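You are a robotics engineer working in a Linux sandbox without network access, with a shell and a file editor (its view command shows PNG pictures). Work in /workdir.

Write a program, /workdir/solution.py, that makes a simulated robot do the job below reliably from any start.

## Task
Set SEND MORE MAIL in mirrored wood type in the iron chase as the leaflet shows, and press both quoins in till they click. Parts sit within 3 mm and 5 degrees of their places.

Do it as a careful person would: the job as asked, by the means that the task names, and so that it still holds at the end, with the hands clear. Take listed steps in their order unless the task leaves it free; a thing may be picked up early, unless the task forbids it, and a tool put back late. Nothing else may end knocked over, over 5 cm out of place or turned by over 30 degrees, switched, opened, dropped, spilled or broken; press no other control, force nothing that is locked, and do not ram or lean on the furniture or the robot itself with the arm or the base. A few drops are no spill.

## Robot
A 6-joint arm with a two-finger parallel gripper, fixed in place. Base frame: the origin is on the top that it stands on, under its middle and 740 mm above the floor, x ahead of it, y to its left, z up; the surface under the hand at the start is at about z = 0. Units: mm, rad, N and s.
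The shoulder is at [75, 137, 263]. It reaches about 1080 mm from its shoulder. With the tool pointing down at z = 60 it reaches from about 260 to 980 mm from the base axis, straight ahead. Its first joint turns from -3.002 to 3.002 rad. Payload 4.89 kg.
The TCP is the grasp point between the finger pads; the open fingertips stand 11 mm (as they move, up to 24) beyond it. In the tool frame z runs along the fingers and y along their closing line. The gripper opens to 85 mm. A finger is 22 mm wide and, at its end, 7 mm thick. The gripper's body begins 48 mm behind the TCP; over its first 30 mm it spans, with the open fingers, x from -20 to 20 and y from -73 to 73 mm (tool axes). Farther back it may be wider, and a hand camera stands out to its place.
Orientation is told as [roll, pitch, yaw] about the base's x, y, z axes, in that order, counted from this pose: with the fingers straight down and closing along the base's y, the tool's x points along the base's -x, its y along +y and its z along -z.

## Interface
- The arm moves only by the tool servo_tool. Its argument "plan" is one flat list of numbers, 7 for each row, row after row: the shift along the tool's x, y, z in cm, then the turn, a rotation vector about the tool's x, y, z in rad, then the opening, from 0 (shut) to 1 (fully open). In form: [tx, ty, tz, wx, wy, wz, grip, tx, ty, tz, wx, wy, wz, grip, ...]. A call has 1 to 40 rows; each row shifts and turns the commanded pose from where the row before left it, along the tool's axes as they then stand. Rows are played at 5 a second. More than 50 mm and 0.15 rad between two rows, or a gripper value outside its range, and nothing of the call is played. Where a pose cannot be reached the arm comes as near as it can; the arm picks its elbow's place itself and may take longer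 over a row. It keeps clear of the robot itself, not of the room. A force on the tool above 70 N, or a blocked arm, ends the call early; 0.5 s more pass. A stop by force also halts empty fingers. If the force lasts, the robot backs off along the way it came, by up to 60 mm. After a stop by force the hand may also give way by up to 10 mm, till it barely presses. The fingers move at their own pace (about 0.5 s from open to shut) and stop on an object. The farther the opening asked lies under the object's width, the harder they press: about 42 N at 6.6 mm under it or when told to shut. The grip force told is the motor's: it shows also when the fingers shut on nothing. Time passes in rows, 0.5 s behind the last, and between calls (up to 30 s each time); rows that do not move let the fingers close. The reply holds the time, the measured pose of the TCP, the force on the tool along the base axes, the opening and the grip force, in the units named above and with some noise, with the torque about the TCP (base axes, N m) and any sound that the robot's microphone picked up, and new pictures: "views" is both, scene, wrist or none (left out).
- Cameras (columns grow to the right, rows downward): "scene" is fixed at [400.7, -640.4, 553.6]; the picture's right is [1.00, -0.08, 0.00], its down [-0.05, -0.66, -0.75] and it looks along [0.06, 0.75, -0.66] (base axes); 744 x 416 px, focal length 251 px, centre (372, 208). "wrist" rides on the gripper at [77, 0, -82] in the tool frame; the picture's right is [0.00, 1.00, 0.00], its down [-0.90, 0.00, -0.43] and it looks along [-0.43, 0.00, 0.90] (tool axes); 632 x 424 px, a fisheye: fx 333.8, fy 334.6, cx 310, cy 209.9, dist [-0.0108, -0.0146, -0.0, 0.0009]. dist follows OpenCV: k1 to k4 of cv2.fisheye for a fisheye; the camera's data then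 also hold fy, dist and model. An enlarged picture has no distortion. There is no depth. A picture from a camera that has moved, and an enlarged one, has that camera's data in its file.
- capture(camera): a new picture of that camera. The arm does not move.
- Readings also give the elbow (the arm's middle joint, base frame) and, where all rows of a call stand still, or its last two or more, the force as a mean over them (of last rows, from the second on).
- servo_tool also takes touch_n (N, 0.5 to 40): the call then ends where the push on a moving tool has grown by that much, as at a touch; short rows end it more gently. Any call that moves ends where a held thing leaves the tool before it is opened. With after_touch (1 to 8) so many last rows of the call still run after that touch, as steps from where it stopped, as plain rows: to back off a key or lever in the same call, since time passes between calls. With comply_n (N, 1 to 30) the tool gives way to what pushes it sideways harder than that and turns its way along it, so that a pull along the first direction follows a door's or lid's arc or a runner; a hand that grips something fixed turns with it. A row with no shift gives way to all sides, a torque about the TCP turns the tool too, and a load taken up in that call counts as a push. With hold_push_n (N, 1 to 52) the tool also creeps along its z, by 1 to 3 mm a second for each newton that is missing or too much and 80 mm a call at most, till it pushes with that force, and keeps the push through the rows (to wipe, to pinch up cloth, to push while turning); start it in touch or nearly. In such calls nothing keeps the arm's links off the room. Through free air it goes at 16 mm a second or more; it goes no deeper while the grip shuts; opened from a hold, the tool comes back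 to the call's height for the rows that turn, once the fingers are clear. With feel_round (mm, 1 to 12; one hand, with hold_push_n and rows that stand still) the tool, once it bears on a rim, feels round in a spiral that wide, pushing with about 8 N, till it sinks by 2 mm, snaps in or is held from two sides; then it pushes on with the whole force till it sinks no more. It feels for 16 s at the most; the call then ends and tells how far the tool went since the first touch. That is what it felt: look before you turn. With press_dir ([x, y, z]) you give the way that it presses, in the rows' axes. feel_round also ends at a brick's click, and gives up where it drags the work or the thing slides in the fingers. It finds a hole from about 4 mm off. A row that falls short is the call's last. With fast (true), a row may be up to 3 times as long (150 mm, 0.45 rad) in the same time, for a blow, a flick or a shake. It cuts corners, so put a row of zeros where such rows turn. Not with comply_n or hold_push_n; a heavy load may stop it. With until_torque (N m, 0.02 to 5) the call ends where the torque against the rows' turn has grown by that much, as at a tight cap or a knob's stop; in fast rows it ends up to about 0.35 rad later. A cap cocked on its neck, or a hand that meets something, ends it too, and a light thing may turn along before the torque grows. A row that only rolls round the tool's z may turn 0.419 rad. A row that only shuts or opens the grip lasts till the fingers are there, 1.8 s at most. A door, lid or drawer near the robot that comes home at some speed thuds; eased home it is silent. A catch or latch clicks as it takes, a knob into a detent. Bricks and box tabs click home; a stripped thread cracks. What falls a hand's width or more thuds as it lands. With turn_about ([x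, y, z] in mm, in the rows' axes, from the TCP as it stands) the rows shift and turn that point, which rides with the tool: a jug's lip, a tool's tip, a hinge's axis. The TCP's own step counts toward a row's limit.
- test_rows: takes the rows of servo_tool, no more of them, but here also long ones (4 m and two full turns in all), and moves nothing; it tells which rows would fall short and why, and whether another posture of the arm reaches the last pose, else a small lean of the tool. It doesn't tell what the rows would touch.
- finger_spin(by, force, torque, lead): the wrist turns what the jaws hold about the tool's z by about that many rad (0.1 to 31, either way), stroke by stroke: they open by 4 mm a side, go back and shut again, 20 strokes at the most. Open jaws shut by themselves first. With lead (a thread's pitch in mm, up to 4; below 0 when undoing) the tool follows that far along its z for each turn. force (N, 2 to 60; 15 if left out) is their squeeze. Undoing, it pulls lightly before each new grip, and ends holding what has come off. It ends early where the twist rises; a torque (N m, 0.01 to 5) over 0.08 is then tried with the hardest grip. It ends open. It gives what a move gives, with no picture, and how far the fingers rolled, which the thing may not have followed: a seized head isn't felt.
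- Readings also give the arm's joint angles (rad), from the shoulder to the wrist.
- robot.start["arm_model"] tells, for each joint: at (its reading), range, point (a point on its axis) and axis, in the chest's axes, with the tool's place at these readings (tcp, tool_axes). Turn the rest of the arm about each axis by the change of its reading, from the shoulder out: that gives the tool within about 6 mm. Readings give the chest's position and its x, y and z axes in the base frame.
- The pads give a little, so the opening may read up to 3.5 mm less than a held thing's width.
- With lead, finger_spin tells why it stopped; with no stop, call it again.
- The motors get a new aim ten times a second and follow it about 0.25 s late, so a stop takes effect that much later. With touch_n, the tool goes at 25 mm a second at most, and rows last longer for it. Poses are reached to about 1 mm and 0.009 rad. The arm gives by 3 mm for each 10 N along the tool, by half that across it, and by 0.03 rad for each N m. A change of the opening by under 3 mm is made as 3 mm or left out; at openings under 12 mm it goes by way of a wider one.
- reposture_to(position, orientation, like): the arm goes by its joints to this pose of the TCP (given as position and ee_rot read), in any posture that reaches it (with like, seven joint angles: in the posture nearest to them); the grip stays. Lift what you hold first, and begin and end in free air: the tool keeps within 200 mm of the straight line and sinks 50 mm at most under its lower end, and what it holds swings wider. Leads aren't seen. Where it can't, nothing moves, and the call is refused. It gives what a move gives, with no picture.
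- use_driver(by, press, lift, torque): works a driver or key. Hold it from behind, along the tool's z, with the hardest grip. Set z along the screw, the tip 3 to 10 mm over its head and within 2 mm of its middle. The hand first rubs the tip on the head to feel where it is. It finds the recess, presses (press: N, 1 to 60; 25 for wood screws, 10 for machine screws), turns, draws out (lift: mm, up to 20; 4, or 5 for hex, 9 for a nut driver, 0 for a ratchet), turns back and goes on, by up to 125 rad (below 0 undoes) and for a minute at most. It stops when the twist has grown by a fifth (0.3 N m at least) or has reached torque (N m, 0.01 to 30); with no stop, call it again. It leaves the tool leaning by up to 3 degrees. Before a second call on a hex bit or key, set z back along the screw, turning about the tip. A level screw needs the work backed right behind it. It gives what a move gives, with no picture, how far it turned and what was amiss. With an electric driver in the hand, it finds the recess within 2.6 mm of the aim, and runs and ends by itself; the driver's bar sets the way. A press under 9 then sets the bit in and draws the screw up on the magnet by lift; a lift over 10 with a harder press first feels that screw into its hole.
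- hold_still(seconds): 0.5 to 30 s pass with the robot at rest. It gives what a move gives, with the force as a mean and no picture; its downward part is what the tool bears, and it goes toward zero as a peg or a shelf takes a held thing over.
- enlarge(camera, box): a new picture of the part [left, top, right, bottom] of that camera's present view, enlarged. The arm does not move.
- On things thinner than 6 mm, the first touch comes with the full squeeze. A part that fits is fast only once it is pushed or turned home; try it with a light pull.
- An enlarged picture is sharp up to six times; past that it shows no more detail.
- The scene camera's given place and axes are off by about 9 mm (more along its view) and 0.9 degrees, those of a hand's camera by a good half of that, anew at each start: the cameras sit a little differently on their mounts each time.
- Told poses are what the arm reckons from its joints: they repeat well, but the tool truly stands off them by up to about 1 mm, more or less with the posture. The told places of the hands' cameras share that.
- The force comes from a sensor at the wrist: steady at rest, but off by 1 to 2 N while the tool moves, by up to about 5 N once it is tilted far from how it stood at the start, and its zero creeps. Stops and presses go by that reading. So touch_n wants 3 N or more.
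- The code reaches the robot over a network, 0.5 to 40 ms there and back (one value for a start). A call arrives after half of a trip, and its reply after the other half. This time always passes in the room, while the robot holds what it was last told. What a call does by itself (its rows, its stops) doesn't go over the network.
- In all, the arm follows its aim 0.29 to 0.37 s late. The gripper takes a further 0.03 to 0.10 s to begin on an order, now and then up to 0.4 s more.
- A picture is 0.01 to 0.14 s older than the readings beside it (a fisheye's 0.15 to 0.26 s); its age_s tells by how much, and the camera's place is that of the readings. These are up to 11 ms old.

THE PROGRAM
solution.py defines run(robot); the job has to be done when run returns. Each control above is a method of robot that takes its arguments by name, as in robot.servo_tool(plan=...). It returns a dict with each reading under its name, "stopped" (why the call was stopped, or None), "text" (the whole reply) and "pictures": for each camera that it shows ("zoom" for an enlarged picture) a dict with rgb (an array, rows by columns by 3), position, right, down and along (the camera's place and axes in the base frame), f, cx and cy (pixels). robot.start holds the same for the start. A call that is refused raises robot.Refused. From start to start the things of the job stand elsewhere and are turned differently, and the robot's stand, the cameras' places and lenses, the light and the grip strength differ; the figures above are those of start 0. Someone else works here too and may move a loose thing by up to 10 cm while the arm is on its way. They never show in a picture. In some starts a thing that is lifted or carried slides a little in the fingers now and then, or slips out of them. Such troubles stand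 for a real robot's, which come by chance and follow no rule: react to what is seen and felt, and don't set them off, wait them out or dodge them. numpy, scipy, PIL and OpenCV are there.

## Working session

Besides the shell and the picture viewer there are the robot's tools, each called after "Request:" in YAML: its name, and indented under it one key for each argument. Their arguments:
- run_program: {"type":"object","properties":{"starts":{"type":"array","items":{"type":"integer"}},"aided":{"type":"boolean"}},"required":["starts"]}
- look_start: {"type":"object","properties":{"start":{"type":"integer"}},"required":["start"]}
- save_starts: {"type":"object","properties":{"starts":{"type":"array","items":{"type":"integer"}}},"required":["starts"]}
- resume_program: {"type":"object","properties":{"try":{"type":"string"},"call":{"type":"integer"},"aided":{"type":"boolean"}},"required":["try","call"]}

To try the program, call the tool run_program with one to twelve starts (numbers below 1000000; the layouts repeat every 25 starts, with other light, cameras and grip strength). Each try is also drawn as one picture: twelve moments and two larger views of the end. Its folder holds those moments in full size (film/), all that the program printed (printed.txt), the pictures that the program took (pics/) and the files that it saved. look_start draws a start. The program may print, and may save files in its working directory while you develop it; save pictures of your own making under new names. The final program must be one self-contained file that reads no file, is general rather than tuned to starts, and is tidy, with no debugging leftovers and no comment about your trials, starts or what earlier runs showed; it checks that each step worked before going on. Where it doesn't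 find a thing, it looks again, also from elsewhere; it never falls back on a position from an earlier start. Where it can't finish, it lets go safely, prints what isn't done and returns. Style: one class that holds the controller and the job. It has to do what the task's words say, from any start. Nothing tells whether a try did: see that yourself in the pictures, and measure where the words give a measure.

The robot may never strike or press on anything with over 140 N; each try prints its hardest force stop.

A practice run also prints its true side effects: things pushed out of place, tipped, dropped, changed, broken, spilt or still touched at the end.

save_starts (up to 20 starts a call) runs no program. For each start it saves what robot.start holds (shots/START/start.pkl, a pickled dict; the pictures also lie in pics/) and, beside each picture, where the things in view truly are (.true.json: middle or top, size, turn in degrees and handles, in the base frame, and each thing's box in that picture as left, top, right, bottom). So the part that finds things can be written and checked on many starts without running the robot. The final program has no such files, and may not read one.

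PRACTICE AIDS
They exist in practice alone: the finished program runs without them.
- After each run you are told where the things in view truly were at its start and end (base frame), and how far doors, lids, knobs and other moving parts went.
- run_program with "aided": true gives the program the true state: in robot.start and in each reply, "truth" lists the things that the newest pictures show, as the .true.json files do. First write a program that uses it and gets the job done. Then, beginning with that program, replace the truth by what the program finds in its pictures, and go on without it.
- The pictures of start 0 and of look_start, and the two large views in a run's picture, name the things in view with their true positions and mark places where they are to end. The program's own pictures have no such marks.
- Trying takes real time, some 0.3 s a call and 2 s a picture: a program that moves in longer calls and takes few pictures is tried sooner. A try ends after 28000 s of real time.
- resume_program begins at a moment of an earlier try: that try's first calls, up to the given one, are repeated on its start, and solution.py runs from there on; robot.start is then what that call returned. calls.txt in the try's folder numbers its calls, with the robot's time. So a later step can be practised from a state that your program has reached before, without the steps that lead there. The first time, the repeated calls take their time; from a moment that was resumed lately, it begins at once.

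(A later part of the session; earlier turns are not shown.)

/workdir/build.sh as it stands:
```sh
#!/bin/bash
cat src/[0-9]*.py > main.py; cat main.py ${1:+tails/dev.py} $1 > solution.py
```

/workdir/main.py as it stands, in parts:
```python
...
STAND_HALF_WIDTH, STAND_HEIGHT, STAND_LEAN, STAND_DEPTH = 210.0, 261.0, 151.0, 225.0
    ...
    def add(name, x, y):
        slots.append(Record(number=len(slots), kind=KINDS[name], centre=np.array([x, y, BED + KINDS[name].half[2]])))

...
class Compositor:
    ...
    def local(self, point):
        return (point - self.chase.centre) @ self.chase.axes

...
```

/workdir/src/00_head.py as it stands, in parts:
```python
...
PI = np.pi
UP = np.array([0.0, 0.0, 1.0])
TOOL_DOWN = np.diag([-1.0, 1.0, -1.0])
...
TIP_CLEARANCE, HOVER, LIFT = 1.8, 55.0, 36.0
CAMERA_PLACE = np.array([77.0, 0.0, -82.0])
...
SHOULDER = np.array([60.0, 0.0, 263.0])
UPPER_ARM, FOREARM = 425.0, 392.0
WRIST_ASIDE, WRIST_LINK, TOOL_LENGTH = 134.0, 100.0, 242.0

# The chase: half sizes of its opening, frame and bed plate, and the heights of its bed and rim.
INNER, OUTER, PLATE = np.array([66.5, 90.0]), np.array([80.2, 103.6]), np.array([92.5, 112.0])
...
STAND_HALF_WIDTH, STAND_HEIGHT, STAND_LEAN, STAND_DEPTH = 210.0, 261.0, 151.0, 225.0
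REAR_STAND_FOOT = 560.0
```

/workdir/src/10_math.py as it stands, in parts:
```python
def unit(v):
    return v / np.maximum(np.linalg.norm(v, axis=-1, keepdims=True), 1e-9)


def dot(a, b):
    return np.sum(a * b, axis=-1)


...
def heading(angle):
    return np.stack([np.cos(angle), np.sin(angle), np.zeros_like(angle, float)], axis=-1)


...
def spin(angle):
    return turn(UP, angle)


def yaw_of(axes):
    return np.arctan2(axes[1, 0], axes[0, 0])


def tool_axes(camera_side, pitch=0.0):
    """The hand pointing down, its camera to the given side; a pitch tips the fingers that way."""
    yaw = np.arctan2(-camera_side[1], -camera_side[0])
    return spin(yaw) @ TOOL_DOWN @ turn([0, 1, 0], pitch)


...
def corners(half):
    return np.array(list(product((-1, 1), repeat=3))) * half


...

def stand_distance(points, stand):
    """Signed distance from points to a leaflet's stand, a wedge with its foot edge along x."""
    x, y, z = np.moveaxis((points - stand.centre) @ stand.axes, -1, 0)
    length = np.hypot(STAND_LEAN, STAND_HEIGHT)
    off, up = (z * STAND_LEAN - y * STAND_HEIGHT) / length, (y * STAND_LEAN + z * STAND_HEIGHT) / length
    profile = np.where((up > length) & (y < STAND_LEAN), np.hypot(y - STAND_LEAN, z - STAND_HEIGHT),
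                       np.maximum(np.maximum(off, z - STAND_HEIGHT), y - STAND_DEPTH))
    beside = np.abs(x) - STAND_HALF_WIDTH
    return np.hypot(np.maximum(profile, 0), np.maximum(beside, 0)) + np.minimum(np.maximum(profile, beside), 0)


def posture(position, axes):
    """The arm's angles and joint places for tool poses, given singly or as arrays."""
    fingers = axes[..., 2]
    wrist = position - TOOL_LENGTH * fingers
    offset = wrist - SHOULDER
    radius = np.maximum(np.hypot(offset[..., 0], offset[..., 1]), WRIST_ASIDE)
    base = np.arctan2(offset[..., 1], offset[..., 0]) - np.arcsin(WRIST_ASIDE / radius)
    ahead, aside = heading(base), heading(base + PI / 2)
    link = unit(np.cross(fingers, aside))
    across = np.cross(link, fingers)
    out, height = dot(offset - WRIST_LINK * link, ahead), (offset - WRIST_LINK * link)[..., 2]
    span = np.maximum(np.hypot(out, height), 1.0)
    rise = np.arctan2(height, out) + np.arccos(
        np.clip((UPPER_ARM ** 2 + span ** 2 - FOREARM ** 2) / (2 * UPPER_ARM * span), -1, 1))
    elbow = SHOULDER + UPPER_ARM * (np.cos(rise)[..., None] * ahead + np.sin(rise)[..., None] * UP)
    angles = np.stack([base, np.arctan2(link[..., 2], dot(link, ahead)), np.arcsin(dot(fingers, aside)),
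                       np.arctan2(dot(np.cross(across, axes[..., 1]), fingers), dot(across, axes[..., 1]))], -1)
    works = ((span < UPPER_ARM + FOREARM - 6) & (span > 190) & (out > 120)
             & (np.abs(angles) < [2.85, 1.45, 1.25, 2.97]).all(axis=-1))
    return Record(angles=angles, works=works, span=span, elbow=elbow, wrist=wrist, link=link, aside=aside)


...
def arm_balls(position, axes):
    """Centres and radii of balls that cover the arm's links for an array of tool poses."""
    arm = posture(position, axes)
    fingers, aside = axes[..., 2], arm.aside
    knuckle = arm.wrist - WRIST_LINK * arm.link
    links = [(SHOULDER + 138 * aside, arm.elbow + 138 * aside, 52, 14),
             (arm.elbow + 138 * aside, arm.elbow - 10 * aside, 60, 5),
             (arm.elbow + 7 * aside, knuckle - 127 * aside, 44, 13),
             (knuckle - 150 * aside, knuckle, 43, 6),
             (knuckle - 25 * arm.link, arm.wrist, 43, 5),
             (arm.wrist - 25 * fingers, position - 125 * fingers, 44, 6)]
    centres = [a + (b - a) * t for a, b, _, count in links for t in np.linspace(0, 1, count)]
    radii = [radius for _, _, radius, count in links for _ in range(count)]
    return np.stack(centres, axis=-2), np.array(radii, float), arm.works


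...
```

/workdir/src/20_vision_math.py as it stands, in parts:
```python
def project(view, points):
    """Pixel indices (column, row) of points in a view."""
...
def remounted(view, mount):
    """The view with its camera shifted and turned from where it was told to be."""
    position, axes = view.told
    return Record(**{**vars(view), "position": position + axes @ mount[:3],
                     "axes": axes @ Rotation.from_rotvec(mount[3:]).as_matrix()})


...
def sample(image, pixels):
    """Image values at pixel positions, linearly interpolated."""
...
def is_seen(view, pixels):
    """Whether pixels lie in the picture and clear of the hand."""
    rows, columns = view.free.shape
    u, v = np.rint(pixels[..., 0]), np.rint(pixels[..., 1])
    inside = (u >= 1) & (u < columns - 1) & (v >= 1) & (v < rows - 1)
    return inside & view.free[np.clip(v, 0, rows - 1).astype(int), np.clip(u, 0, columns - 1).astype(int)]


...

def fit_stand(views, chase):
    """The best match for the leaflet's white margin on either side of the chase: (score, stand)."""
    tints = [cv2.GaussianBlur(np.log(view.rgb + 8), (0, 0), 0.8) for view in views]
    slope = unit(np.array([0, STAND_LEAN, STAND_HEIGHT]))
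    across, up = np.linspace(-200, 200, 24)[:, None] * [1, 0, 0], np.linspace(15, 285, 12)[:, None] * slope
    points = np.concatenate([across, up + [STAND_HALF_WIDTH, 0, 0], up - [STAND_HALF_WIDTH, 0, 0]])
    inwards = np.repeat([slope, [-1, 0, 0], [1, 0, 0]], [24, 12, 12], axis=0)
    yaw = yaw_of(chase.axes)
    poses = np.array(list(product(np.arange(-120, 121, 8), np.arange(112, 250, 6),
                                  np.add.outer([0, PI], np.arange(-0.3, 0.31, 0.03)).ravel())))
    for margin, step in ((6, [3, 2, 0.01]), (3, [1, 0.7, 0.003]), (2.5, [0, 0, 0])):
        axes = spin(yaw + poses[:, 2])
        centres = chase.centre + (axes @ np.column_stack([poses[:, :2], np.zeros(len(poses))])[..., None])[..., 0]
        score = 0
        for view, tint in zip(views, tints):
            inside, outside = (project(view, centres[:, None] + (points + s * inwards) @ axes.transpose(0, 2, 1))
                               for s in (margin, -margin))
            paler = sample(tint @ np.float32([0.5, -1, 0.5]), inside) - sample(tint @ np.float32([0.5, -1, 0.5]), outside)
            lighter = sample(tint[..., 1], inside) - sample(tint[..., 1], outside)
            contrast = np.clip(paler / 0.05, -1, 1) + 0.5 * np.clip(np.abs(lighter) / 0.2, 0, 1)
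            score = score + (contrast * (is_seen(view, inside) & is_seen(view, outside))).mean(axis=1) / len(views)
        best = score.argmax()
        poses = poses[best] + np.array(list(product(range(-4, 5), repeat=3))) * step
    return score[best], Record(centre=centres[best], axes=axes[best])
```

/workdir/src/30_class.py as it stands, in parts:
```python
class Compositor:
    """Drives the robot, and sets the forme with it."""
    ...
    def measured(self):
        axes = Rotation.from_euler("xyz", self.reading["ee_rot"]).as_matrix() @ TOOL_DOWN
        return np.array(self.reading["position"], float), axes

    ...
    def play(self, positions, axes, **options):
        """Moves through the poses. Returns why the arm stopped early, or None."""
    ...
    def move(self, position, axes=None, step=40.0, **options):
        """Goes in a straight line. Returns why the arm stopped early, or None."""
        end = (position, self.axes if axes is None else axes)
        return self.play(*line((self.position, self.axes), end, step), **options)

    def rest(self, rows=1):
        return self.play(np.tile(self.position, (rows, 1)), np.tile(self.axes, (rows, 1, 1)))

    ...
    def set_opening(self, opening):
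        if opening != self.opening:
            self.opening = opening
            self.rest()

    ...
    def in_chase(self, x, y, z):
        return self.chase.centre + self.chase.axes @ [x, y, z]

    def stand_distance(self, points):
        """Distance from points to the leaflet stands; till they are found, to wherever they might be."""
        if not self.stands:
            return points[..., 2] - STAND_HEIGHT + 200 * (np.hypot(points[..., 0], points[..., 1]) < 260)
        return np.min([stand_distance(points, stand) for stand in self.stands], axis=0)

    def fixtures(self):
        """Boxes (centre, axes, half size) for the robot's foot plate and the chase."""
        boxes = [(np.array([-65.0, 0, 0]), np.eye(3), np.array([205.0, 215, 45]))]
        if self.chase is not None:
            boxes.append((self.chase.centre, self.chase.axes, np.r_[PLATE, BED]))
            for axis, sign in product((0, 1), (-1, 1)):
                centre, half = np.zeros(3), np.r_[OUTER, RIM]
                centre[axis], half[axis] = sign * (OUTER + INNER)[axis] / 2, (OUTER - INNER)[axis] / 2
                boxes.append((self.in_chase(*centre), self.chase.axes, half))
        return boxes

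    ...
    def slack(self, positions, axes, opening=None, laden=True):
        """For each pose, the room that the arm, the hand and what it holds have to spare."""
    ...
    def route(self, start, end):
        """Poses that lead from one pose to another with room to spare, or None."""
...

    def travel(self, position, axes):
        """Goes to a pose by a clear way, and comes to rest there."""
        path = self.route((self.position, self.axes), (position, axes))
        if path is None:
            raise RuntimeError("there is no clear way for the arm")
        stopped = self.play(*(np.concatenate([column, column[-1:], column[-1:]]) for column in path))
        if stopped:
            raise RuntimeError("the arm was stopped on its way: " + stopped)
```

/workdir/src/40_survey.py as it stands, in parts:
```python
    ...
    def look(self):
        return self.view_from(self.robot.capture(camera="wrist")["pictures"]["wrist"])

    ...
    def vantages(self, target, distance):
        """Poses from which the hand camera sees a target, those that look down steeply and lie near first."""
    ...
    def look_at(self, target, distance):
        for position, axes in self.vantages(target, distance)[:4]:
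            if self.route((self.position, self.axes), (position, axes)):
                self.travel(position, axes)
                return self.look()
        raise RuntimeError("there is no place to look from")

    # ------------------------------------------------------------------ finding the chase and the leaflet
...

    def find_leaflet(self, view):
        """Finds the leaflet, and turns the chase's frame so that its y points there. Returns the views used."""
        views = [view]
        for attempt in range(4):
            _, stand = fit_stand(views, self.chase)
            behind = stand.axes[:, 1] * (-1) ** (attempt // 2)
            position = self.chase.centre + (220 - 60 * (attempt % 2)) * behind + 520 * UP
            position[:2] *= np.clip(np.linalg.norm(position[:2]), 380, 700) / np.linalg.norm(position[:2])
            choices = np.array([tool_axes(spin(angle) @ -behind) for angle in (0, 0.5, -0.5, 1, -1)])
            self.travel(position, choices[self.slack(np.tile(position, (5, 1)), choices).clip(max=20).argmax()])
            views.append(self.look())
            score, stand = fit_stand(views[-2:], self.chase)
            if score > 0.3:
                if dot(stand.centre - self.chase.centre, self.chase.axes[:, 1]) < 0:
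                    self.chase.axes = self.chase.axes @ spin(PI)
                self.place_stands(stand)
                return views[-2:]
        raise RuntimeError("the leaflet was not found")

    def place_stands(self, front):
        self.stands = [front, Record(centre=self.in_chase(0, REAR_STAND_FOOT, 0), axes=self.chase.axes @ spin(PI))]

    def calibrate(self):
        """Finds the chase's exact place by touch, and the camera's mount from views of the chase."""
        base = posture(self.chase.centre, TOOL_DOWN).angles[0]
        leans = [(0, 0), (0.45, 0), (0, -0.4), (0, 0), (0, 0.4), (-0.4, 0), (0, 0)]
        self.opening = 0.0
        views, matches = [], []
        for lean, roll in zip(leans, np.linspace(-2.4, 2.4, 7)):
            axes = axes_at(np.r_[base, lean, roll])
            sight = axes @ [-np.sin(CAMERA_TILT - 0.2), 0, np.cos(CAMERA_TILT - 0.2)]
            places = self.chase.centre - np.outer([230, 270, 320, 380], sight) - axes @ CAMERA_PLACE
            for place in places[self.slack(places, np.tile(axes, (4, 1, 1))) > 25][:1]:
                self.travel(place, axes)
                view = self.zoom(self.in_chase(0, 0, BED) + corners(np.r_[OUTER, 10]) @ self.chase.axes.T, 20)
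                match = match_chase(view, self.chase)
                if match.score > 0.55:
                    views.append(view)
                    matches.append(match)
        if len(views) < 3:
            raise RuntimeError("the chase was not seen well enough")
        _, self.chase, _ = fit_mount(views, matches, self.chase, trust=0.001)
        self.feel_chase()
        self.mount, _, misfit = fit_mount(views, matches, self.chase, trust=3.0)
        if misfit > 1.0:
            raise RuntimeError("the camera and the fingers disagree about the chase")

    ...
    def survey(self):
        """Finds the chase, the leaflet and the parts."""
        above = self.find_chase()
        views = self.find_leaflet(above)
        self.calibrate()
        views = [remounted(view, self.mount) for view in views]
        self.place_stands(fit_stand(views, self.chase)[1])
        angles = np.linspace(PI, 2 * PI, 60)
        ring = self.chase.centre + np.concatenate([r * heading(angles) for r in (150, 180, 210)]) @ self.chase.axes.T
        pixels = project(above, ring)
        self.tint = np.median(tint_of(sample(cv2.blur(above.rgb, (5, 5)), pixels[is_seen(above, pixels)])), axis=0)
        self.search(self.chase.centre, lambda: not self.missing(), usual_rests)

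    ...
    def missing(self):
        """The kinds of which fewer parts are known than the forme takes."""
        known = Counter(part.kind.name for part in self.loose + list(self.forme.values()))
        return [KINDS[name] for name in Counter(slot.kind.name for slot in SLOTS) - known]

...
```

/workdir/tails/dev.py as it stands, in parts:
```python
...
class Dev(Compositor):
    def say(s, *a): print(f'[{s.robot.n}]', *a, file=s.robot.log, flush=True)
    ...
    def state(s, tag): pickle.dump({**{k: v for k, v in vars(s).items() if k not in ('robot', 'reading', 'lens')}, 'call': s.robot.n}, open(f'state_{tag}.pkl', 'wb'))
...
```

View /workdir/v/a.png

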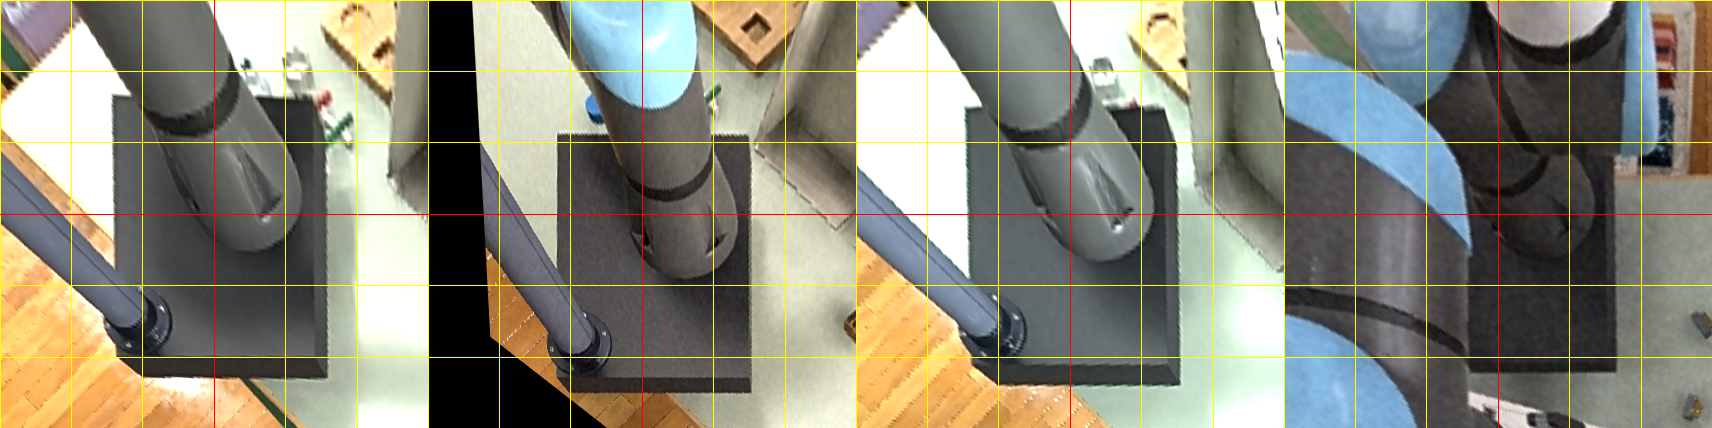

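```bash
cd /workdir; python3 - <<'EOF'
import re
def sub(f,a,b,n=1):
    s=open(f).read(); assert s.count(a)>=1,(f,a); open(f,'w').write(s.replace(a,b) if n==0 else s.replace(a,b,n))
sub('src/00_head.py','WRIST_ASIDE, WRIST_LINK, TOOL_LENGTH = 134.0, 100.0, 242.0\n','WRIST_ASIDE, WRIST_LINK, TOOL_LENGTH = 134.0, 100.0, 242.0\nHOUSING_ASIDE, HOUSING_RADIUS = 158.0, 60.0             # the shoulder\'s housing stands out to the arm\'s left\n')
sub('src/10_math.py','    links = [(SHOULDER + 138 * aside, arm.elbow','    links = [(SHOULDER + HOUSING_ASIDE * aside, SHOULDER, HOUSING_RADIUS, 1),\n             (SHOULDER + 138 * aside, arm.elbow')
sub('src/30_class.py','(np.array([-65.0, 0, 0]), np.eye(3), np.array([205.0, 215, 45]))','(np.array([0.0, -37, 0]), np.eye(3), np.array([145.0, 182, 102]))')
s=open('src/20_vision_math.py').read()
a=s.index('def fit_stand(')
s=s[:a]+'''def fit_stand(views, frame, poses):
    """The best match for a leaflet's white margin, near any of the poses (x, y, yaw) in a frame: (score, stand)."""
    tints = [cv2.GaussianBlur(np.log(view.rgb + 8), (0, 0), 0.8) for view in views]
    across, up = np.linspace(-200, 200, 24)[:, None] * [1, 0, 0], np.linspace(15, 285, 12)[:, None] * STAND_SLOPE
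    points = np.concatenate([across, up + [STAND_HALF_WIDTH, 0, 0], up - [STAND_HALF_WIDTH, 0, 0]])
    inwards = np.repeat([STAND_SLOPE, [-1, 0, 0], [1, 0, 0]], [24, 12, 12], axis=0)
    poses = np.array(list(poses))
    for margin, step in ((6, [3, 2, 0.01]), (3, [1, 0.7, 0.003]), (2.5, [0, 0, 0])):
        axes = frame.axes @ spin(poses[:, 2])
        centres = frame.centre + (axes[:, :, :2] @ poses[:, :2, None])[..., 0]
        score = 0
        for view, tint in zip(views, tints):
            inside, outside = (project(view, centres[:, None] + (points + s * inwards) @ axes.transpose(0, 2, 1))
                               for s in (margin, -margin))
            change = sample(tint, inside) - sample(tint, outside)
            contrast = np.clip(change @ [10, -20, 10], -1, 1) + np.clip(2.5 * np.abs(change[..., 1]), 0, 0.5)
            score = score + (contrast * (is_seen(view, inside) & is_seen(view, outside))).mean(axis=1) / len(views)
        best = score.argmax()
        poses = poses[best] + np.array(list(product(range(-4, 5), repeat=3))) * step
    return score[best], Record(centre=centres[best], axes=axes[best])


'''
open('src/20_vision_math.py','w').write(s)
sub('src/00_head.py','REAR_STAND_FOOT = 560.0','STAND_SLOPE = np.array([0, STAND_LEAN, STAND_HEIGHT]) / np.hypot(STAND_LEAN, STAND_HEIGHT)\nREAR_STAND_FOOT = 560.0')
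s=open('src/40_survey.py').read()
a=s.index('    def find_leaflet('); b=s.index('    def calibrate(')
s=s[:a]+'''    def find_leaflet(self, view):
        """Finds the leaflet, and turns the chase's frame so that its y points there."""
        views = [view]
        poses = list(product(np.arange(-120, 121, 8), np.arange(112, 250, 6),
                             np.add.outer([0, PI], np.arange(-0.3, 0.31, 0.03)).ravel()))
        for attempt in range(4):
            behind = fit_stand(views, self.chase, poses)[1].axes[:, 1] * (-1) ** (attempt // 2)
            position = self.chase.centre + (220 - 60 * (attempt % 2)) * behind + 520 * UP
            position[:2] *= np.clip(np.linalg.norm(position[:2]), 380, 700) / np.linalg.norm(position[:2])
            choices = np.array([tool_axes(spin(angle) @ -behind) for angle in (0, 0.5, -0.5, 1, -1)])
            self.travel(position, choices[self.slack(np.tile(position, (5, 1)), choices).clip(max=20).argmax()])
            views.append(self.look())
            score, stand = fit_stand(views[-2:], self.chase, poses)
            if score > 0.3:
                if dot(stand.centre - self.chase.centre, self.chase.axes[:, 1]) < 0:
                    self.chase.axes = self.chase.axes @ spin(PI)
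                rear = Record(centre=self.in_chase(0, REAR_STAND_FOOT, 0), axes=self.chase.axes @ spin(PI))
                self.stands = [stand, rear]
                return
        raise RuntimeError("the leaflet was not found")

    def look_at_stand(self, stand):
        """Corrects a stand's place from views of its face. Returns whether it was found."""
        poses = list(product(np.arange(-80, 81, 8), np.arange(-60, 61, 6), np.arange(-0.15, 0.16, 0.03)))
        outline = stand.centre + corners([STAND_HALF_WIDTH, 0, 0]) @ stand.axes.T
        outline[::2] += stand.axes @ [0, STAND_LEAN, STAND_HEIGHT]
        lens = remounted(self.lens, self.mount)
        for distance in (480, 420, 540):
            choices = self.vantages(stand.centre + stand.axes @ [0, 30, 100], distance)
            choices = [(position, axes) for position, axes in choices
                       if dot(position + axes @ CAMERA_PLACE - stand.centre, stand.axes[:, 1]) < 100
                       and is_seen(lens, project(lens, (outline - position) @ axes)).all()]
            if self.travel_to_any(choices):
                score, found = fit_stand([self.look()], stand, poses)
                if score > 0.5:
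                    stand.centre, stand.axes = found.centre, found.axes
                    return True
        return False

    def slide_stand(self, stand, distance):
        """Takes a stand by its top edge and slides it along that edge."""
        along, slope = stand.axes[:, 0], stand.axes @ STAND_SLOPE
        edge = stand.centre + stand.axes @ [0, STAND_LEAN, STAND_HEIGHT]
        self.opening = 45.0
        choices = [(edge + aside * along + HOVER * slope, np.column_stack([x, np.cross(x, slope), -slope]))
                   for aside, x in product((0, 50, -50, 100, -100), (along, -along))]
        if not self.travel_to_any([(position, axes) for position, axes in choices if self.slack(
                position + np.outer([0, distance], along), np.array([axes, axes])).min() > 5]):
            raise RuntimeError("the top of a leaflet stand cannot be reached")
        if not self.move(self.position - (HOVER - 4) * slope, step=5.0, touch_n=4.0):
            self.set_opening(0.0)
            self.rest(2)
            start = self.measured()[0]
            self.move(self.position + distance * along, step=4.0, touch_n=20.0)
            stand.centre = stand.centre + dot(self.measured()[0] - start, along) * along
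            self.set_opening(45.0)
        self.move(self.position + HOVER * slope, step=15.0)

    def shoulder_room(self, stand, distance=0.0):
        """The room that a stand, slid by some distance, leaves the shoulder wherever the hand may have to go."""
        base = posture(self.chase.centre, TOOL_DOWN).angles[0]
        housing = SHOULDER + HOUSING_ASIDE * heading(base + PI / 2 + np.linspace(-1.4, 0.6, 60))
        return stand_distance(housing - distance * stand.axes[:, 0], stand).min() - HOUSING_RADIUS

    def make_room(self):
        """Slides the stands aside where the arm's shoulder would push them."""
        for stand in self.stands:
            if self.shoulder_room(stand) > 40 and stand is not self.stands[0] or not self.look_at_stand(stand):
                continue
            stand.home = stand.centre
            for _ in range(3):
                if self.shoulder_room(stand) > 8:
                    break
                self.slide_stand(stand, min((distance for distance in range(-90, 91, 2)
                                             if self.shoulder_room(stand, distance) > 12), key=abs))
                self.look_at_stand(stand)

    def put_stands_back(self):
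        for stand in self.stands:
            for _ in range(2):
                distance = dot(getattr(stand, "home", stand.centre) - stand.centre, stand.axes[:, 0])
                if abs(distance) > 15:
                    self.slide_stand(stand, distance)
                    self.look_at_stand(stand)

'''+s[b:]
s=s.replace('''        views = self.find_leaflet(above)
        self.calibrate()
        views = [remounted(view, self.mount) for view in views]
        self.place_stands(fit_stand(views, self.chase)[1])
''','''        self.find_leaflet(above)
        self.calibrate()
        self.make_room()
''')
s=s.replace('''        for position, axes in self.vantages(target, distance)[:4]:
            if self.route((self.position, self.axes), (position, axes)):
                self.travel(position, axes)
                return self.look()
        raise RuntimeError("there is no place to look from")
''','''        if not self.travel_to_any(self.vantages(target, distance)):
            raise RuntimeError("there is no place to look from")
        return self.look()
''')
open('src/40_survey.py','w').write(s)
s=open('src/30_class.py').read()
a=s.index('    def travel(')
s=s[:a]+'''    def travel_to_any(self, poses):
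        """Goes to the first of the poses to which there is a clear way, and rests there. Returns whether it did."""
        for pose in poses[:4]:
            path = self.route((self.position, self.axes), pose)
            if path is not None:
                stopped = self.play(*(np.concatenate([column, column[-1:], column[-1:]]) for column in path))
                if stopped:
                    raise RuntimeError("the arm was stopped on its way: " + stopped)
                return True
        return False

    def travel(self, position, axes):
        if not self.travel_to_any([(position, axes)]):
            raise RuntimeError("there is no clear way for the arm")

'''
open('src/30_class.py','w').write(s)
EOF
cat >> tails/dev.py <<'EOF'
def _las(s, st):
    c = st.centre; r = Compositor.look_at_stand(s, st); s.say('STAND', r, s.local(c), '->', s.local(st.centre), np.degrees(yaw_of(s.chase.axes.T @ st.axes)).round(1), 'room', s.shoulder_room(st).round()); return r
Dev.look_at_stand = _las
EOF
cat > tails/survey.py <<'EOF'
def run(robot):
    j = start(robot); t = _time.time()
    try: j.survey()
    finally: j.state('survey')
    print('missing', [k.name for k in j.missing()], len(j.loose), 'yaw', np.degrees(yaw_of(j.chase.axes)).round(2), j.chase.centre, round(_time.time() - t))
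EOF
./build.sh tails/survey.py; python3 -c "import solution"
```

```text
(no output)
```

Request:
run_program:
  starts: [10]

```text
start 10: the program ran to its end; ended at 160 s after 99 calls; force stops 0; side effects: none; picture: runs/017_start10/film.png
truly, at the start (base frame, mm): side furniture strip middle [953.0, -19.0, 8.0], turned -37.0 degrees; letter s block middle [202.0, -112.0, 12.0], turned 47.0 degrees; letter e block middle [439.0, -112.0, 12.0], turned -81.0 degrees; letter n block middle [624.0, -174.0, 12.0], turned -135.0 degrees; letter d block middle [700.0, 137.0, 12.0], turned 42.0 degrees; thin reglet strip middle [831.0, -176.0, 4.0], turned -46.0 degrees; letter m block middle [468.0, -220.0, 12.0], turned 121.0 degrees; letter o block middle [558.0, -382.0, 12.0], turned 109.0 degrees; letter r block middle [360.0, -183.0, 12.0], turned 37.0 degrees; letter e block middle [517.0, -317.0, 12.0], turned 54.0 degrees; thin reglet strip middle [835.0, 300.0, 4.0], turned -65.0 degrees; letter m block middle [375.0, -387.0, 12.0], turned 99.0 degrees; letter a block middle [809.0, -307.0, 12.0], turned -64.0 degrees; letter i block middle [570.0, -217.0, 12.0], turned -114.0 degrees; letter l block middle [465.0, -448.0, 12.0], turned 69.0 degrees; blank spacer middle [794.0, 84.0, 8.0], turned -144.0 degrees
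truly, at the end (base frame, mm): side furniture strip middle [953.0, -19.0, 8.0], turned -37.0 degrees; letter s block middle [202.0, -112.0, 12.0], turned 47.0 degrees; letter e block middle [439.0, -112.0, 12.0], turned -81.0 degrees; letter n block middle [624.0, -174.0, 12.0], turned -135.0 degrees; letter d block middle [700.0, 137.0, 12.0], turned 42.0 degrees; thin reglet strip middle [831.0, -176.0, 4.0], turned -46.0 degrees; letter m block middle [468.0, -220.0, 12.0], turned 121.0 degrees; letter o block middle [558.0, -382.0, 12.0], turned 109.0 degrees; letter r block middle [360.0, -183.0, 12.0], turned 37.0 degrees; letter e block middle [517.0, -317.0, 12.0], turned 54.0 degrees; thin reglet strip middle [835.0, 300.0, 4.0], turned -65.0 degrees; letter m block middle [375.0, -387.0, 12.0], turned 99.0 degrees; letter a block middle [809.0, -307.0, 12.0], turned -64.0 degrees; letter i block middle [570.0, -217.0, 12.0], turned -114.0 degrees; letter l block middle [465.0, -448.0, 12.0], turned 69.0 degrees; blank spacer middle [794.0, 84.0, 8.0], turned -144.0 degrees
missing [] 19 yaw 44.99 [654.2 -45.9  -0.1] 184
```

```bash
cd /workdir; grep -v note runs/017_start10/log.txt | sed -n '40,75p' | cut -c1-190
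```

```text
   #40 capture
[40] STAND True [ 10.7 148.7   0.1] -> [  2.7 147.4   0.1] 0.2 room -21.0
   #41 t88 rows40  [  1.9 325.9 308.6] F [1.0, -0.8, -0.1] op 44.8 0.1 
   #42 t89 rows1  [  2.  326.  308.8] F [0.8, -0.6, 0.0] op 44.8 0.1 
   #43 t92 rows11 T [  2.5 300.9 264.4] F [-0.2, -0.1, 0.2] op 44.8 0.1 
   #44 t93 rows1  [  2.4 301.  264.3] F [-0.8, 0.6, 0.6] op 2.8 33.0 
   #45 t94 rows2  [  2.3 301.2 264.3] F [-0.5, 0.0, 0.3] op 2.8 33.5 
   #46 t97 rows10 T [ 38.1 301.  264.1] F [0.0, -0.3, -0.3] op 2.8 33.6 
   #47 t98 rows1  [ 38.1 301.  264.1] F [0.1, -0.4, -0.2] op 44.8 0.0 
   #48 t99 rows4  [ 38.4 328.4 312.6] F [0.1, -0.5, -0.4] op 44.8 0.1 
   #49 t106 rows30  [ 97.6 145.3 480.1] F [-0.5, 0.5, 0.2] op 44.8 0.0 
   #50 capture
[50] STAND True [ 38.4 147.5   0.1] -> [ 44.4 149.6   0.1] 0.6 room 16.0
   #51 t110 rows13  [-20.5 451.  478.6] F [0.9, 0.8, -0.1] op 44.8 0.0 
   #52 capture
[52] STAND True [ -2.  556.    0.1] -> [  1.  562.    0.1] -179.9 room -34.0
   #53 t115 rows24  [  1.5 384.3 308.3] F [0.0, 1.3, -0.4] op 44.8 0.1 
   #54 t118 rows11 T [  1.3 409.  265.1] F [0.4, 0.5, 0.4] op 44.8 0.0 
   #55 t119 rows1  [  1.1 409.3 264.5] F [0.1, 0.9, 0.5] op 2.8 33.9 
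   #56 t120 rows2  [  1.1 409.3 264.5] F [0.4, 0.9, 0.2] op 2.8 33.6 
   #57 t124 rows13 T [ 49.3 409.7 264.2] F [0.1, 0.0, -0.2] op 2.8 33.1 
   #58 t125 rows1  [ 49.6 409.9 265. ] F [-0.4, 0.9, 0.4] op 44.8 0.0 
   #59 t126 rows4  [ 49.1 381.5 312.3] F [-0.3, 1.5, -0.8] op 44.8 0.0 
   #60 t131 rows18  [107.7 532.9 481.4] F [0.6, -0.4, -0.2] op 44.8 0.1 
   #61 capture
[61] STAND True [ 49.2 562.1   0.1] -> [ 47.2 563.4   0.1] -179.8 room 11.0
   #62 t137 rows23  [ 30.2 -93.9 346.3] F [0.1, 0.3, 0.5] op 84.7 0.0 
   #63 capture
   #64 enlarge
   #65 enlarge
   #66 enlarge
   #67 enlarge
   #68 enlarge
   #69 enlarge
   #70 enlarge
   #71 enlarge
```

View /workdir/runs/017_start10/film.png

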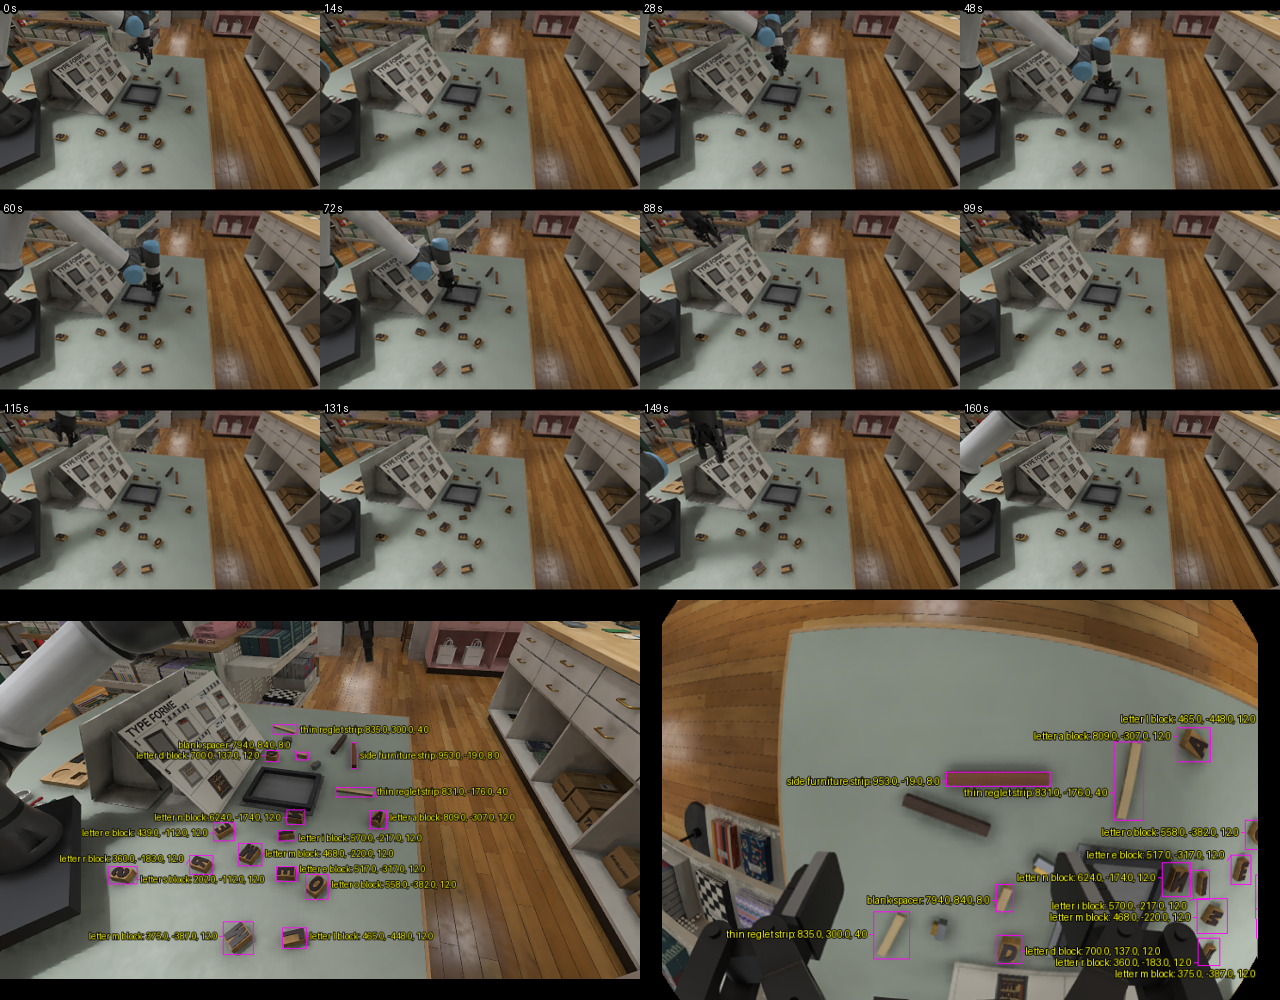

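```bash
cd /workdir; python3 - <<'EOF'
s=open('src/10_math.py').read()
a=s.index('def stand_distance('); b=s.index('def posture(')
s=s[:a]+'''def stand_distance(points, stand):
    """Signed distance from points to a leaflet's stand, a wedge with its foot edge along x."""
    local = (points - stand.centre) @ stand.axes
    from_top = local[..., 1:] - [STAND_LEAN, STAND_HEIGHT]
    front, back = STAND_SLOPE[1:], unit(np.array([STAND_LEAN - STAND_DEPTH, STAND_HEIGHT]))
    profile = np.where((from_top @ front > 0) & (from_top @ back > 0), np.linalg.norm(from_top, axis=-1),
                       np.maximum(from_top @ [-front[1], front[0]], from_top @ [back[1], -back[0]]))
    beside = np.abs(local[..., 0]) - STAND_HALF_WIDTH
    return np.hypot(np.maximum(profile, 0), np.maximum(beside, 0)) + np.minimum(np.maximum(profile, beside), 0)


'''+s[b:]
open('src/10_math.py','w').write(s)
EOF
./build.sh tails/survey.py; python3 -c "
from off import *
st=Record(centre=np.zeros(3),axes=np.eye(3))
print(stand_distance(np.array([[0,151,300],[0,-20,0],[0,245,0],[0,100,50],[0,200,261],[230,151,261.]]),st))"
```

```text
[ 39.   17.3  19.2 -61.5  47.1  20. ]
```

Request:
run_program:
  starts: [1,3,4,5,7,9]

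```text
start 1: the program ran to its end; ended at 113 s after 79 calls; force stops 0; side effects: none; picture: runs/018_start1/film.png
truly, at the start (base frame, mm): side furniture strip middle [882.0, 377.0, 8.0], turned 21.0 degrees; letter s block middle [402.0, -379.0, 12.0], turned -103.0 degrees; letter e block middle [420.0, -295.0, 12.0], turned 138.0 degrees; letter n block middle [631.0, -316.0, 12.0], turned -145.0 degrees; letter d block middle [868.0, -95.0, 12.0], turned -112.0 degrees; thin reglet strip middle [838.0, 206.0, 4.0], turned -107.0 degrees; letter m block middle [321.0, -65.0, 12.0], turned -50.0 degrees; letter o block middle [588.0, -261.0, 12.0], turned -23.0 degrees; letter r block middle [533.0, -138.0, 12.0], turned -46.0 degrees; letter e block middle [411.0, -122.0, 12.0], turned 73.0 degrees; thin reglet strip middle [1019.0, -51.0, 4.0], turned -73.0 degrees; letter m block middle [478.0, -317.0, 12.0], turned -33.0 degrees; letter a block middle [667.0, -225.0, 12.0], turned -45.0 degrees; letter i block middle [787.0, -135.0, 12.0], turned 59.0 degrees; letter l block middle [600.0, -146.0, 12.0], turned 172.0 degrees; blank spacer middle [788.0, 110.0, 8.0], turned -12.0 degrees
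truly, at the end (base frame, mm): side furniture strip middle [882.0, 377.0, 8.0], turned 21.0 degrees; letter s block middle [402.0, -379.0, 12.0], turned -103.0 degrees; letter e block middle [420.0, -295.0, 12.0], turned 138.0 degrees; letter n block middle [631.0, -316.0, 12.0], turned -145.0 degrees; letter d block middle [868.0, -95.0, 12.0], turned -112.0 degrees; thin reglet strip middle [838.0, 206.0, 4.0], turned -107.0 degrees; letter m block middle [321.0, -65.0, 12.0], turned -50.0 degrees; letter o block middle [588.0, -261.0, 12.0], turned -23.0 degrees; letter r block middle [533.0, -138.0, 12.0], turned -46.0 degrees; letter e block middle [411.0, -122.0, 12.0], turned 73.0 degrees; thin reglet strip middle [1019.0, -51.0, 4.0], turned -73.0 degrees; letter m block middle [478.0, -317.0, 12.0], turned -33.0 degrees; letter a block middle [667.0, -225.0, 12.0], turned -45.0 degrees; letter i block middle [787.0, -135.0, 12.0], turned 59.0 degrees; letter l block middle [600.0, -146.0, 12.0], turned 172.0 degrees; blank spacer middle [788.0, 110.0, 8.0], turned -12.0 degrees
missing [] 19 yaw 45.0 [689.9 -10.7   0.6] 128

start 3: the program ran to its end; ended at 132 s after 90 calls; force stops 0; side effects: none; picture: runs/018_start3/film.png
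truly, at the start (base frame, mm): side furniture strip middle [879.0, 20.0, 8.0], turned -43.0 degrees; letter s block middle [300.0, -261.0, 12.0], turned -9.0 degrees; letter e block middle [457.0, -469.0, 12.0], turned 103.0 degrees; letter n block middle [482.0, -152.0, 12.0], turned 73.0 degrees; letter d block middle [681.0, -491.0, 12.0], turned -111.0 degrees; thin reglet strip middle [965.0, -43.0, 4.0], turned -29.0 degrees; letter m block middle [637.0, -418.0, 12.0], turned 156.0 degrees; letter o block middle [466.0, -316.0, 12.0], turned 3.0 degrees; letter r block middle [789.0, -319.0, 12.0], turned -151.0 degrees; letter e block middle [567.0, -205.0, 12.0], turned 171.0 degrees; thin reglet strip middle [1078.0, 66.0, 4.0], turned -15.0 degrees; letter m block middle [412.0, -268.0, 12.0], turned -138.0 degrees; letter a block middle [578.0, -320.0, 12.0], turned -132.0 degrees; letter i block middle [638.0, -230.0, 12.0], turned -168.0 degrees; letter l block middle [559.0, -133.0, 12.0], turned 151.0 degrees; blank spacer middle [800.0, 291.0, 8.0], turned 53.0 degrees
truly, at the end (base frame, mm): side furniture strip middle [879.0, 20.0, 8.0], turned -43.0 degrees; letter s block middle [300.0, -261.0, 12.0], turned -9.0 degrees; letter e block middle [457.0, -469.0, 12.0], turned 103.0 degrees; letter n block middle [482.0, -152.0, 12.0], turned 73.0 degrees; letter d block middle [681.0, -491.0, 12.0], turned -111.0 degrees; thin reglet strip middle [965.0, -43.0, 4.0], turned -29.0 degrees; letter m block middle [637.0, -418.0, 12.0], turned 156.0 degrees; letter o block middle [466.0, -316.0, 12.0], turned 3.0 degrees; letter r block middle [789.0, -319.0, 12.0], turned -151.0 degrees; letter e block middle [567.0, -205.0, 12.0], turned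 171.0 degrees; thin reglet strip middle [1078.0, 66.0, 4.0], turned -15.0 degrees; letter m block middle [412.0, -268.0, 12.0], turned -138.0 degrees; letter a block middle [578.0, -320.0, 12.0], turned -132.0 degrees; letter i block middle [638.0, -230.0, 12.0], turned -168.0 degrees; letter l block middle [559.0, -133.0, 12.0], turned 151.0 degrees; blank spacer middle [800.0, 291.0, 8.0], turned 53.0 degrees
missing [] 19 yaw 45.07 [689.3 -81.   -0.3] 147

start 4: the program ran to its end; ended at 112 s after 90 calls; force stops 0; side effects: none; picture: runs/018_start4/film.png
truly, at the start (base frame, mm): side furniture strip middle [394.0, -118.0, 8.0], turned -86.0 degrees; letter s block middle [438.0, -805.0, 12.0], turned 7.0 degrees; letter e block middle [458.0, -643.0, 12.0], turned -160.0 degrees; letter n block middle [516.0, -906.0, 12.0], turned -69.0 degrees; letter d block middle [110.0, -810.0, 12.0], turned 59.0 degrees; thin reglet strip middle [644.0, -250.0, 4.0], turned 76.0 degrees; letter m block middle [306.0, -612.0, 12.0], turned 145.0 degrees; letter o block middle [278.0, -720.0, 12.0], turned -56.0 degrees; letter r block middle [449.0, -889.0, 12.0], turned 170.0 degrees; letter e block middle [355.0, -925.0, 12.0], turned -174.0 degrees; thin reglet strip middle [363.0, -350.0, 4.0], turned -21.0 degrees; letter m block middle [392.0, -679.0, 12.0], turned -168.0 degrees; letter a block middle [353.0, -747.0, 12.0], turned -80.0 degrees; letter i block middle [514.0, -744.0, 12.0], turned 80.0 degrees; letter l block middle [539.0, -512.0, 12.0], turned 52.0 degrees; blank spacer middle [419.0, -258.0, 8.0], turned -115.0 degrees
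truly, at the end (base frame, mm): side furniture strip middle [394.0, -118.0, 8.0], turned -86.0 degrees; letter s block middle [438.0, -805.0, 12.0], turned 7.0 degrees; letter e block middle [458.0, -643.0, 12.0], turned -160.0 degrees; letter n block middle [516.0, -906.0, 12.0], turned -69.0 degrees; letter d block middle [110.0, -810.0, 12.0], turned 59.0 degrees; thin reglet strip middle [644.0, -250.0, 4.0], turned 76.0 degrees; letter m block middle [306.0, -612.0, 12.0], turned 145.0 degrees; letter o block middle [278.0, -720.0, 12.0], turned -56.0 degrees; letter r block middle [449.0, -889.0, 12.0], turned 170.0 degrees; letter e block middle [355.0, -925.0, 12.0], turned -174.0 degrees; thin reglet strip middle [363.0, -350.0, 4.0], turned -21.0 degrees; letter m block middle [392.0, -679.0, 12.0], turned -168.0 degrees; letter a block middle [353.0, -747.0, 12.0], turned -80.0 degrees; letter i block middle [514.0, -744.0, 12.0], turned 80.0 degrees; letter l block middle [539.0, -512.0, 12.0], turned 52.0 degrees; blank spacer middle [419.0, -258.0, 8.0], turned -115.0 degrees
missing [] 19 yaw 90.0 [ 345.2 -470.     0. ] 135

start 5: the program ran to its end; ended at 201 s after 102 calls; force stops 0; side effects: none; picture: runs/018_start5/film.png
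truly, at the start (base frame, mm): side furniture strip middle [716.0, 144.0, 8.0], turned -135.0 degrees; letter s block middle [606.0, -256.0, 12.0], turned -129.0 degrees; letter e block middle [800.0, -184.0, 12.0], turned -19.0 degrees; letter n block middle [421.0, -411.0, 12.0], turned 141.0 degrees; letter d block middle [827.0, 42.0, 12.0], turned 109.0 degrees; thin reglet strip middle [735.0, 409.0, 4.0], turned -132.0 degrees; letter m block middle [460.0, -67.0, 12.0], turned -175.0 degrees; letter o block middle [427.0, -198.0, 12.0], turned -156.0 degrees; letter r block middle [506.0, -313.0, 12.0], turned 99.0 degrees; letter e block middle [728.0, -140.0, 12.0], turned 40.0 degrees; thin reglet strip middle [1048.0, 95.0, 4.0], turned 3.0 degrees; letter m block middle [259.0, -60.0, 12.0], turned 2.0 degrees; letter a block middle [572.0, -111.0, 12.0], turned -41.0 degrees; letter i block middle [314.0, -148.0, 12.0], turned 74.0 degrees; letter l block middle [667.0, -161.0, 12.0], turned -116.0 degrees; blank spacer middle [937.0, 115.0, 8.0], turned 178.0 degrees
truly, at the end (base frame, mm): side furniture strip middle [716.0, 144.0, 8.0], turned -135.0 degrees; letter s block middle [606.0, -256.0, 12.0], turned -129.0 degrees; letter e block middle [800.0, -184.0, 12.0], turned -19.0 degrees; letter n block middle [421.0, -411.0, 12.0], turned 141.0 degrees; letter d block middle [827.0, 42.0, 12.0], turned 109.0 degrees; thin reglet strip middle [735.0, 409.0, 4.0], turned -132.0 degrees; letter m block middle [460.0, -67.0, 12.0], turned -175.0 degrees; letter o block middle [427.0, -198.0, 12.0], turned -156.0 degrees; letter r block middle [506.0, -313.0, 12.0], turned 99.0 degrees; letter e block middle [728.0, -140.0, 12.0], turned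 40.0 degrees; thin reglet strip middle [1048.0, 95.0, 4.0], turned 3.0 degrees; letter m block middle [259.0, -60.0, 12.0], turned 2.0 degrees; letter a block middle [572.0, -111.0, 12.0], turned -41.0 degrees; letter i block middle [314.0, -148.0, 12.0], turned 74.0 degrees; letter l block middle [667.0, -161.0, 12.0], turned -116.0 degrees; blank spacer middle [937.0, 115.0, 8.0], turned 178.0 degrees
missing ['reglet'] 19 yaw 45.0 [654.   24.5  -0.5] 277

start 7: the program ran to its end; ended at 136 s after 109 calls; force stops 0; side effects: none; picture: runs/018_start7/film.png
truly, at the start (base frame, mm): side furniture strip middle [511.0, 324.0, 8.0], turned -37.0 degrees; letter s block middle [797.0, -327.0, 12.0], turned 38.0 degrees; letter e block middle [694.0, -394.0, 12.0], turned 31.0 degrees; letter n block middle [906.0, 40.0, 12.0], turned 128.0 degrees; letter d block middle [741.0, -183.0, 12.0], turned 7.0 degrees; thin reglet strip middle [295.0, 155.0, 4.0], turned 36.0 degrees; letter m block middle [823.0, 119.0, 12.0], turned 47.0 degrees; letter o block middle [937.0, -38.0, 12.0], turned -81.0 degrees; letter r block middle [875.0, -163.0, 12.0], turned 44.0 degrees; letter e block middle [956.0, -208.0, 12.0], turned 38.0 degrees; thin reglet strip middle [775.0, 232.0, 4.0], turned -117.0 degrees; letter m block middle [1040.0, -176.0, 12.0], turned -31.0 degrees; letter a block middle [834.0, -279.0, 12.0], turned -141.0 degrees; letter i block middle [1006.0, -286.0, 12.0], turned -98.0 degrees; letter l block middle [776.0, -109.0, 12.0], turned 95.0 degrees; blank spacer middle [553.0, 88.0, 8.0], turned -53.0 degrees
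truly, at the end (base frame, mm): side furniture strip middle [511.0, 324.0, 8.0], turned -37.0 degrees; letter s block middle [797.0, -327.0, 12.0], turned 38.0 degrees; letter e block middle [694.0, -394.0, 12.0], turned 31.0 degrees; letter n block middle [906.0, 40.0, 12.0], turned 128.0 degrees; letter d block middle [741.0, -183.0, 12.0], turned 7.0 degrees; thin reglet strip middle [295.0, 155.0, 4.0], turned 36.0 degrees; letter m block middle [823.0, 119.0, 12.0], turned 47.0 degrees; letter o block middle [937.0, -38.0, 12.0], turned -81.0 degrees; letter r block middle [875.0, -163.0, 12.0], turned 44.0 degrees; letter e block middle [956.0, -208.0, 12.0], turned 38.0 degrees; thin reglet strip middle [775.0, 232.0, 4.0], turned -117.0 degrees; letter m block middle [1040.0, -176.0, 12.0], turned -31.0 degrees; letter a block middle [834.0, -279.0, 12.0], turned -141.0 degrees; letter i block middle [1006.0, -286.0, 12.0], turned -98.0 degrees; letter l block middle [776.0, -109.0, 12.0], turned 95.0 degrees; blank spacer middle [553.0, 88.0, 8.0], turned -53.0 degrees
missing [] 19 yaw 134.93 [647.1 -18.1   0.1] 167

start 9: the program crashed; ended at 55 s after 23 calls; force stops 0; side effects: none; picture: runs/018_start9/film.png
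truly, at the start (base frame, mm): side furniture strip middle [536.0, -560.0, 8.0], turned -4.0 degrees; letter s block middle [242.0, -642.0, 12.0], turned -72.0 degrees; letter e block middle [390.0, -702.0, 12.0], turned 98.0 degrees; letter n block middle [248.0, -787.0, 12.0], turned -98.0 degrees; letter d block middle [305.0, -565.0, 12.0], turned -169.0 degrees; thin reglet strip middle [708.0, -370.0, 4.0], turned 74.0 degrees; letter m block middle [421.0, -770.0, 12.0], turned 109.0 degrees; letter o block middle [212.0, -538.0, 12.0], turned 107.0 degrees; letter r block middle [315.0, -680.0, 12.0], turned 101.0 degrees; letter e block middle [15.0, -420.0, 12.0], turned -141.0 degrees; thin reglet strip middle [777.0, -543.0, 4.0], turned 93.0 degrees; letter m block middle [125.0, -314.0, 12.0], turned -113.0 degrees; letter a block middle [88.0, -596.0, 12.0], turned 169.0 degrees; letter i block middle [100.0, -402.0, 12.0], turned -133.0 degrees; letter l block middle [170.0, -620.0, 12.0], turned 105.0 degrees; blank spacer middle [764.0, -663.0, 8.0], turned -9.0 degrees
truly, at the end (base frame, mm): side furniture strip middle [536.0, -560.0, 8.0], turned -4.0 degrees; letter s block middle [242.0, -642.0, 12.0], turned -72.0 degrees; letter e block middle [390.0, -702.0, 12.0], turned 98.0 degrees; letter n block middle [248.0, -787.0, 12.0], turned -98.0 degrees; letter d block middle [305.0, -565.0, 12.0], turned -169.0 degrees; thin reglet strip middle [708.0, -370.0, 4.0], turned 74.0 degrees; letter m block middle [421.0, -770.0, 12.0], turned 109.0 degrees; letter o block middle [212.0, -538.0, 12.0], turned 107.0 degrees; letter r block middle [315.0, -680.0, 12.0], turned 101.0 degrees; letter e block middle [15.0, -420.0, 12.0], turned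 -141.0 degrees; thin reglet strip middle [777.0, -543.0, 4.0], turned 93.0 degrees; letter m block middle [125.0, -314.0, 12.0], turned -113.0 degrees; letter a block middle [88.0, -596.0, 12.0], turned 169.0 degrees; letter i block middle [100.0, -402.0, 12.0], turned -133.0 degrees; letter l block middle [170.0, -620.0, 12.0], turned 105.0 degrees; blank spacer middle [764.0, -663.0, 8.0], turned -9.0 degrees
Traceback (most recent call last):
  File "solution.py", line 1567, in run
    try: j.survey()
         ~~~~~~~~^^
  File "solution.py", line 1074, in survey
    above = self.find_chase()
  File "solution.py", line 926, in find_chase
    raise RuntimeError("the chase was not found")
RuntimeError: the chase was not found
```

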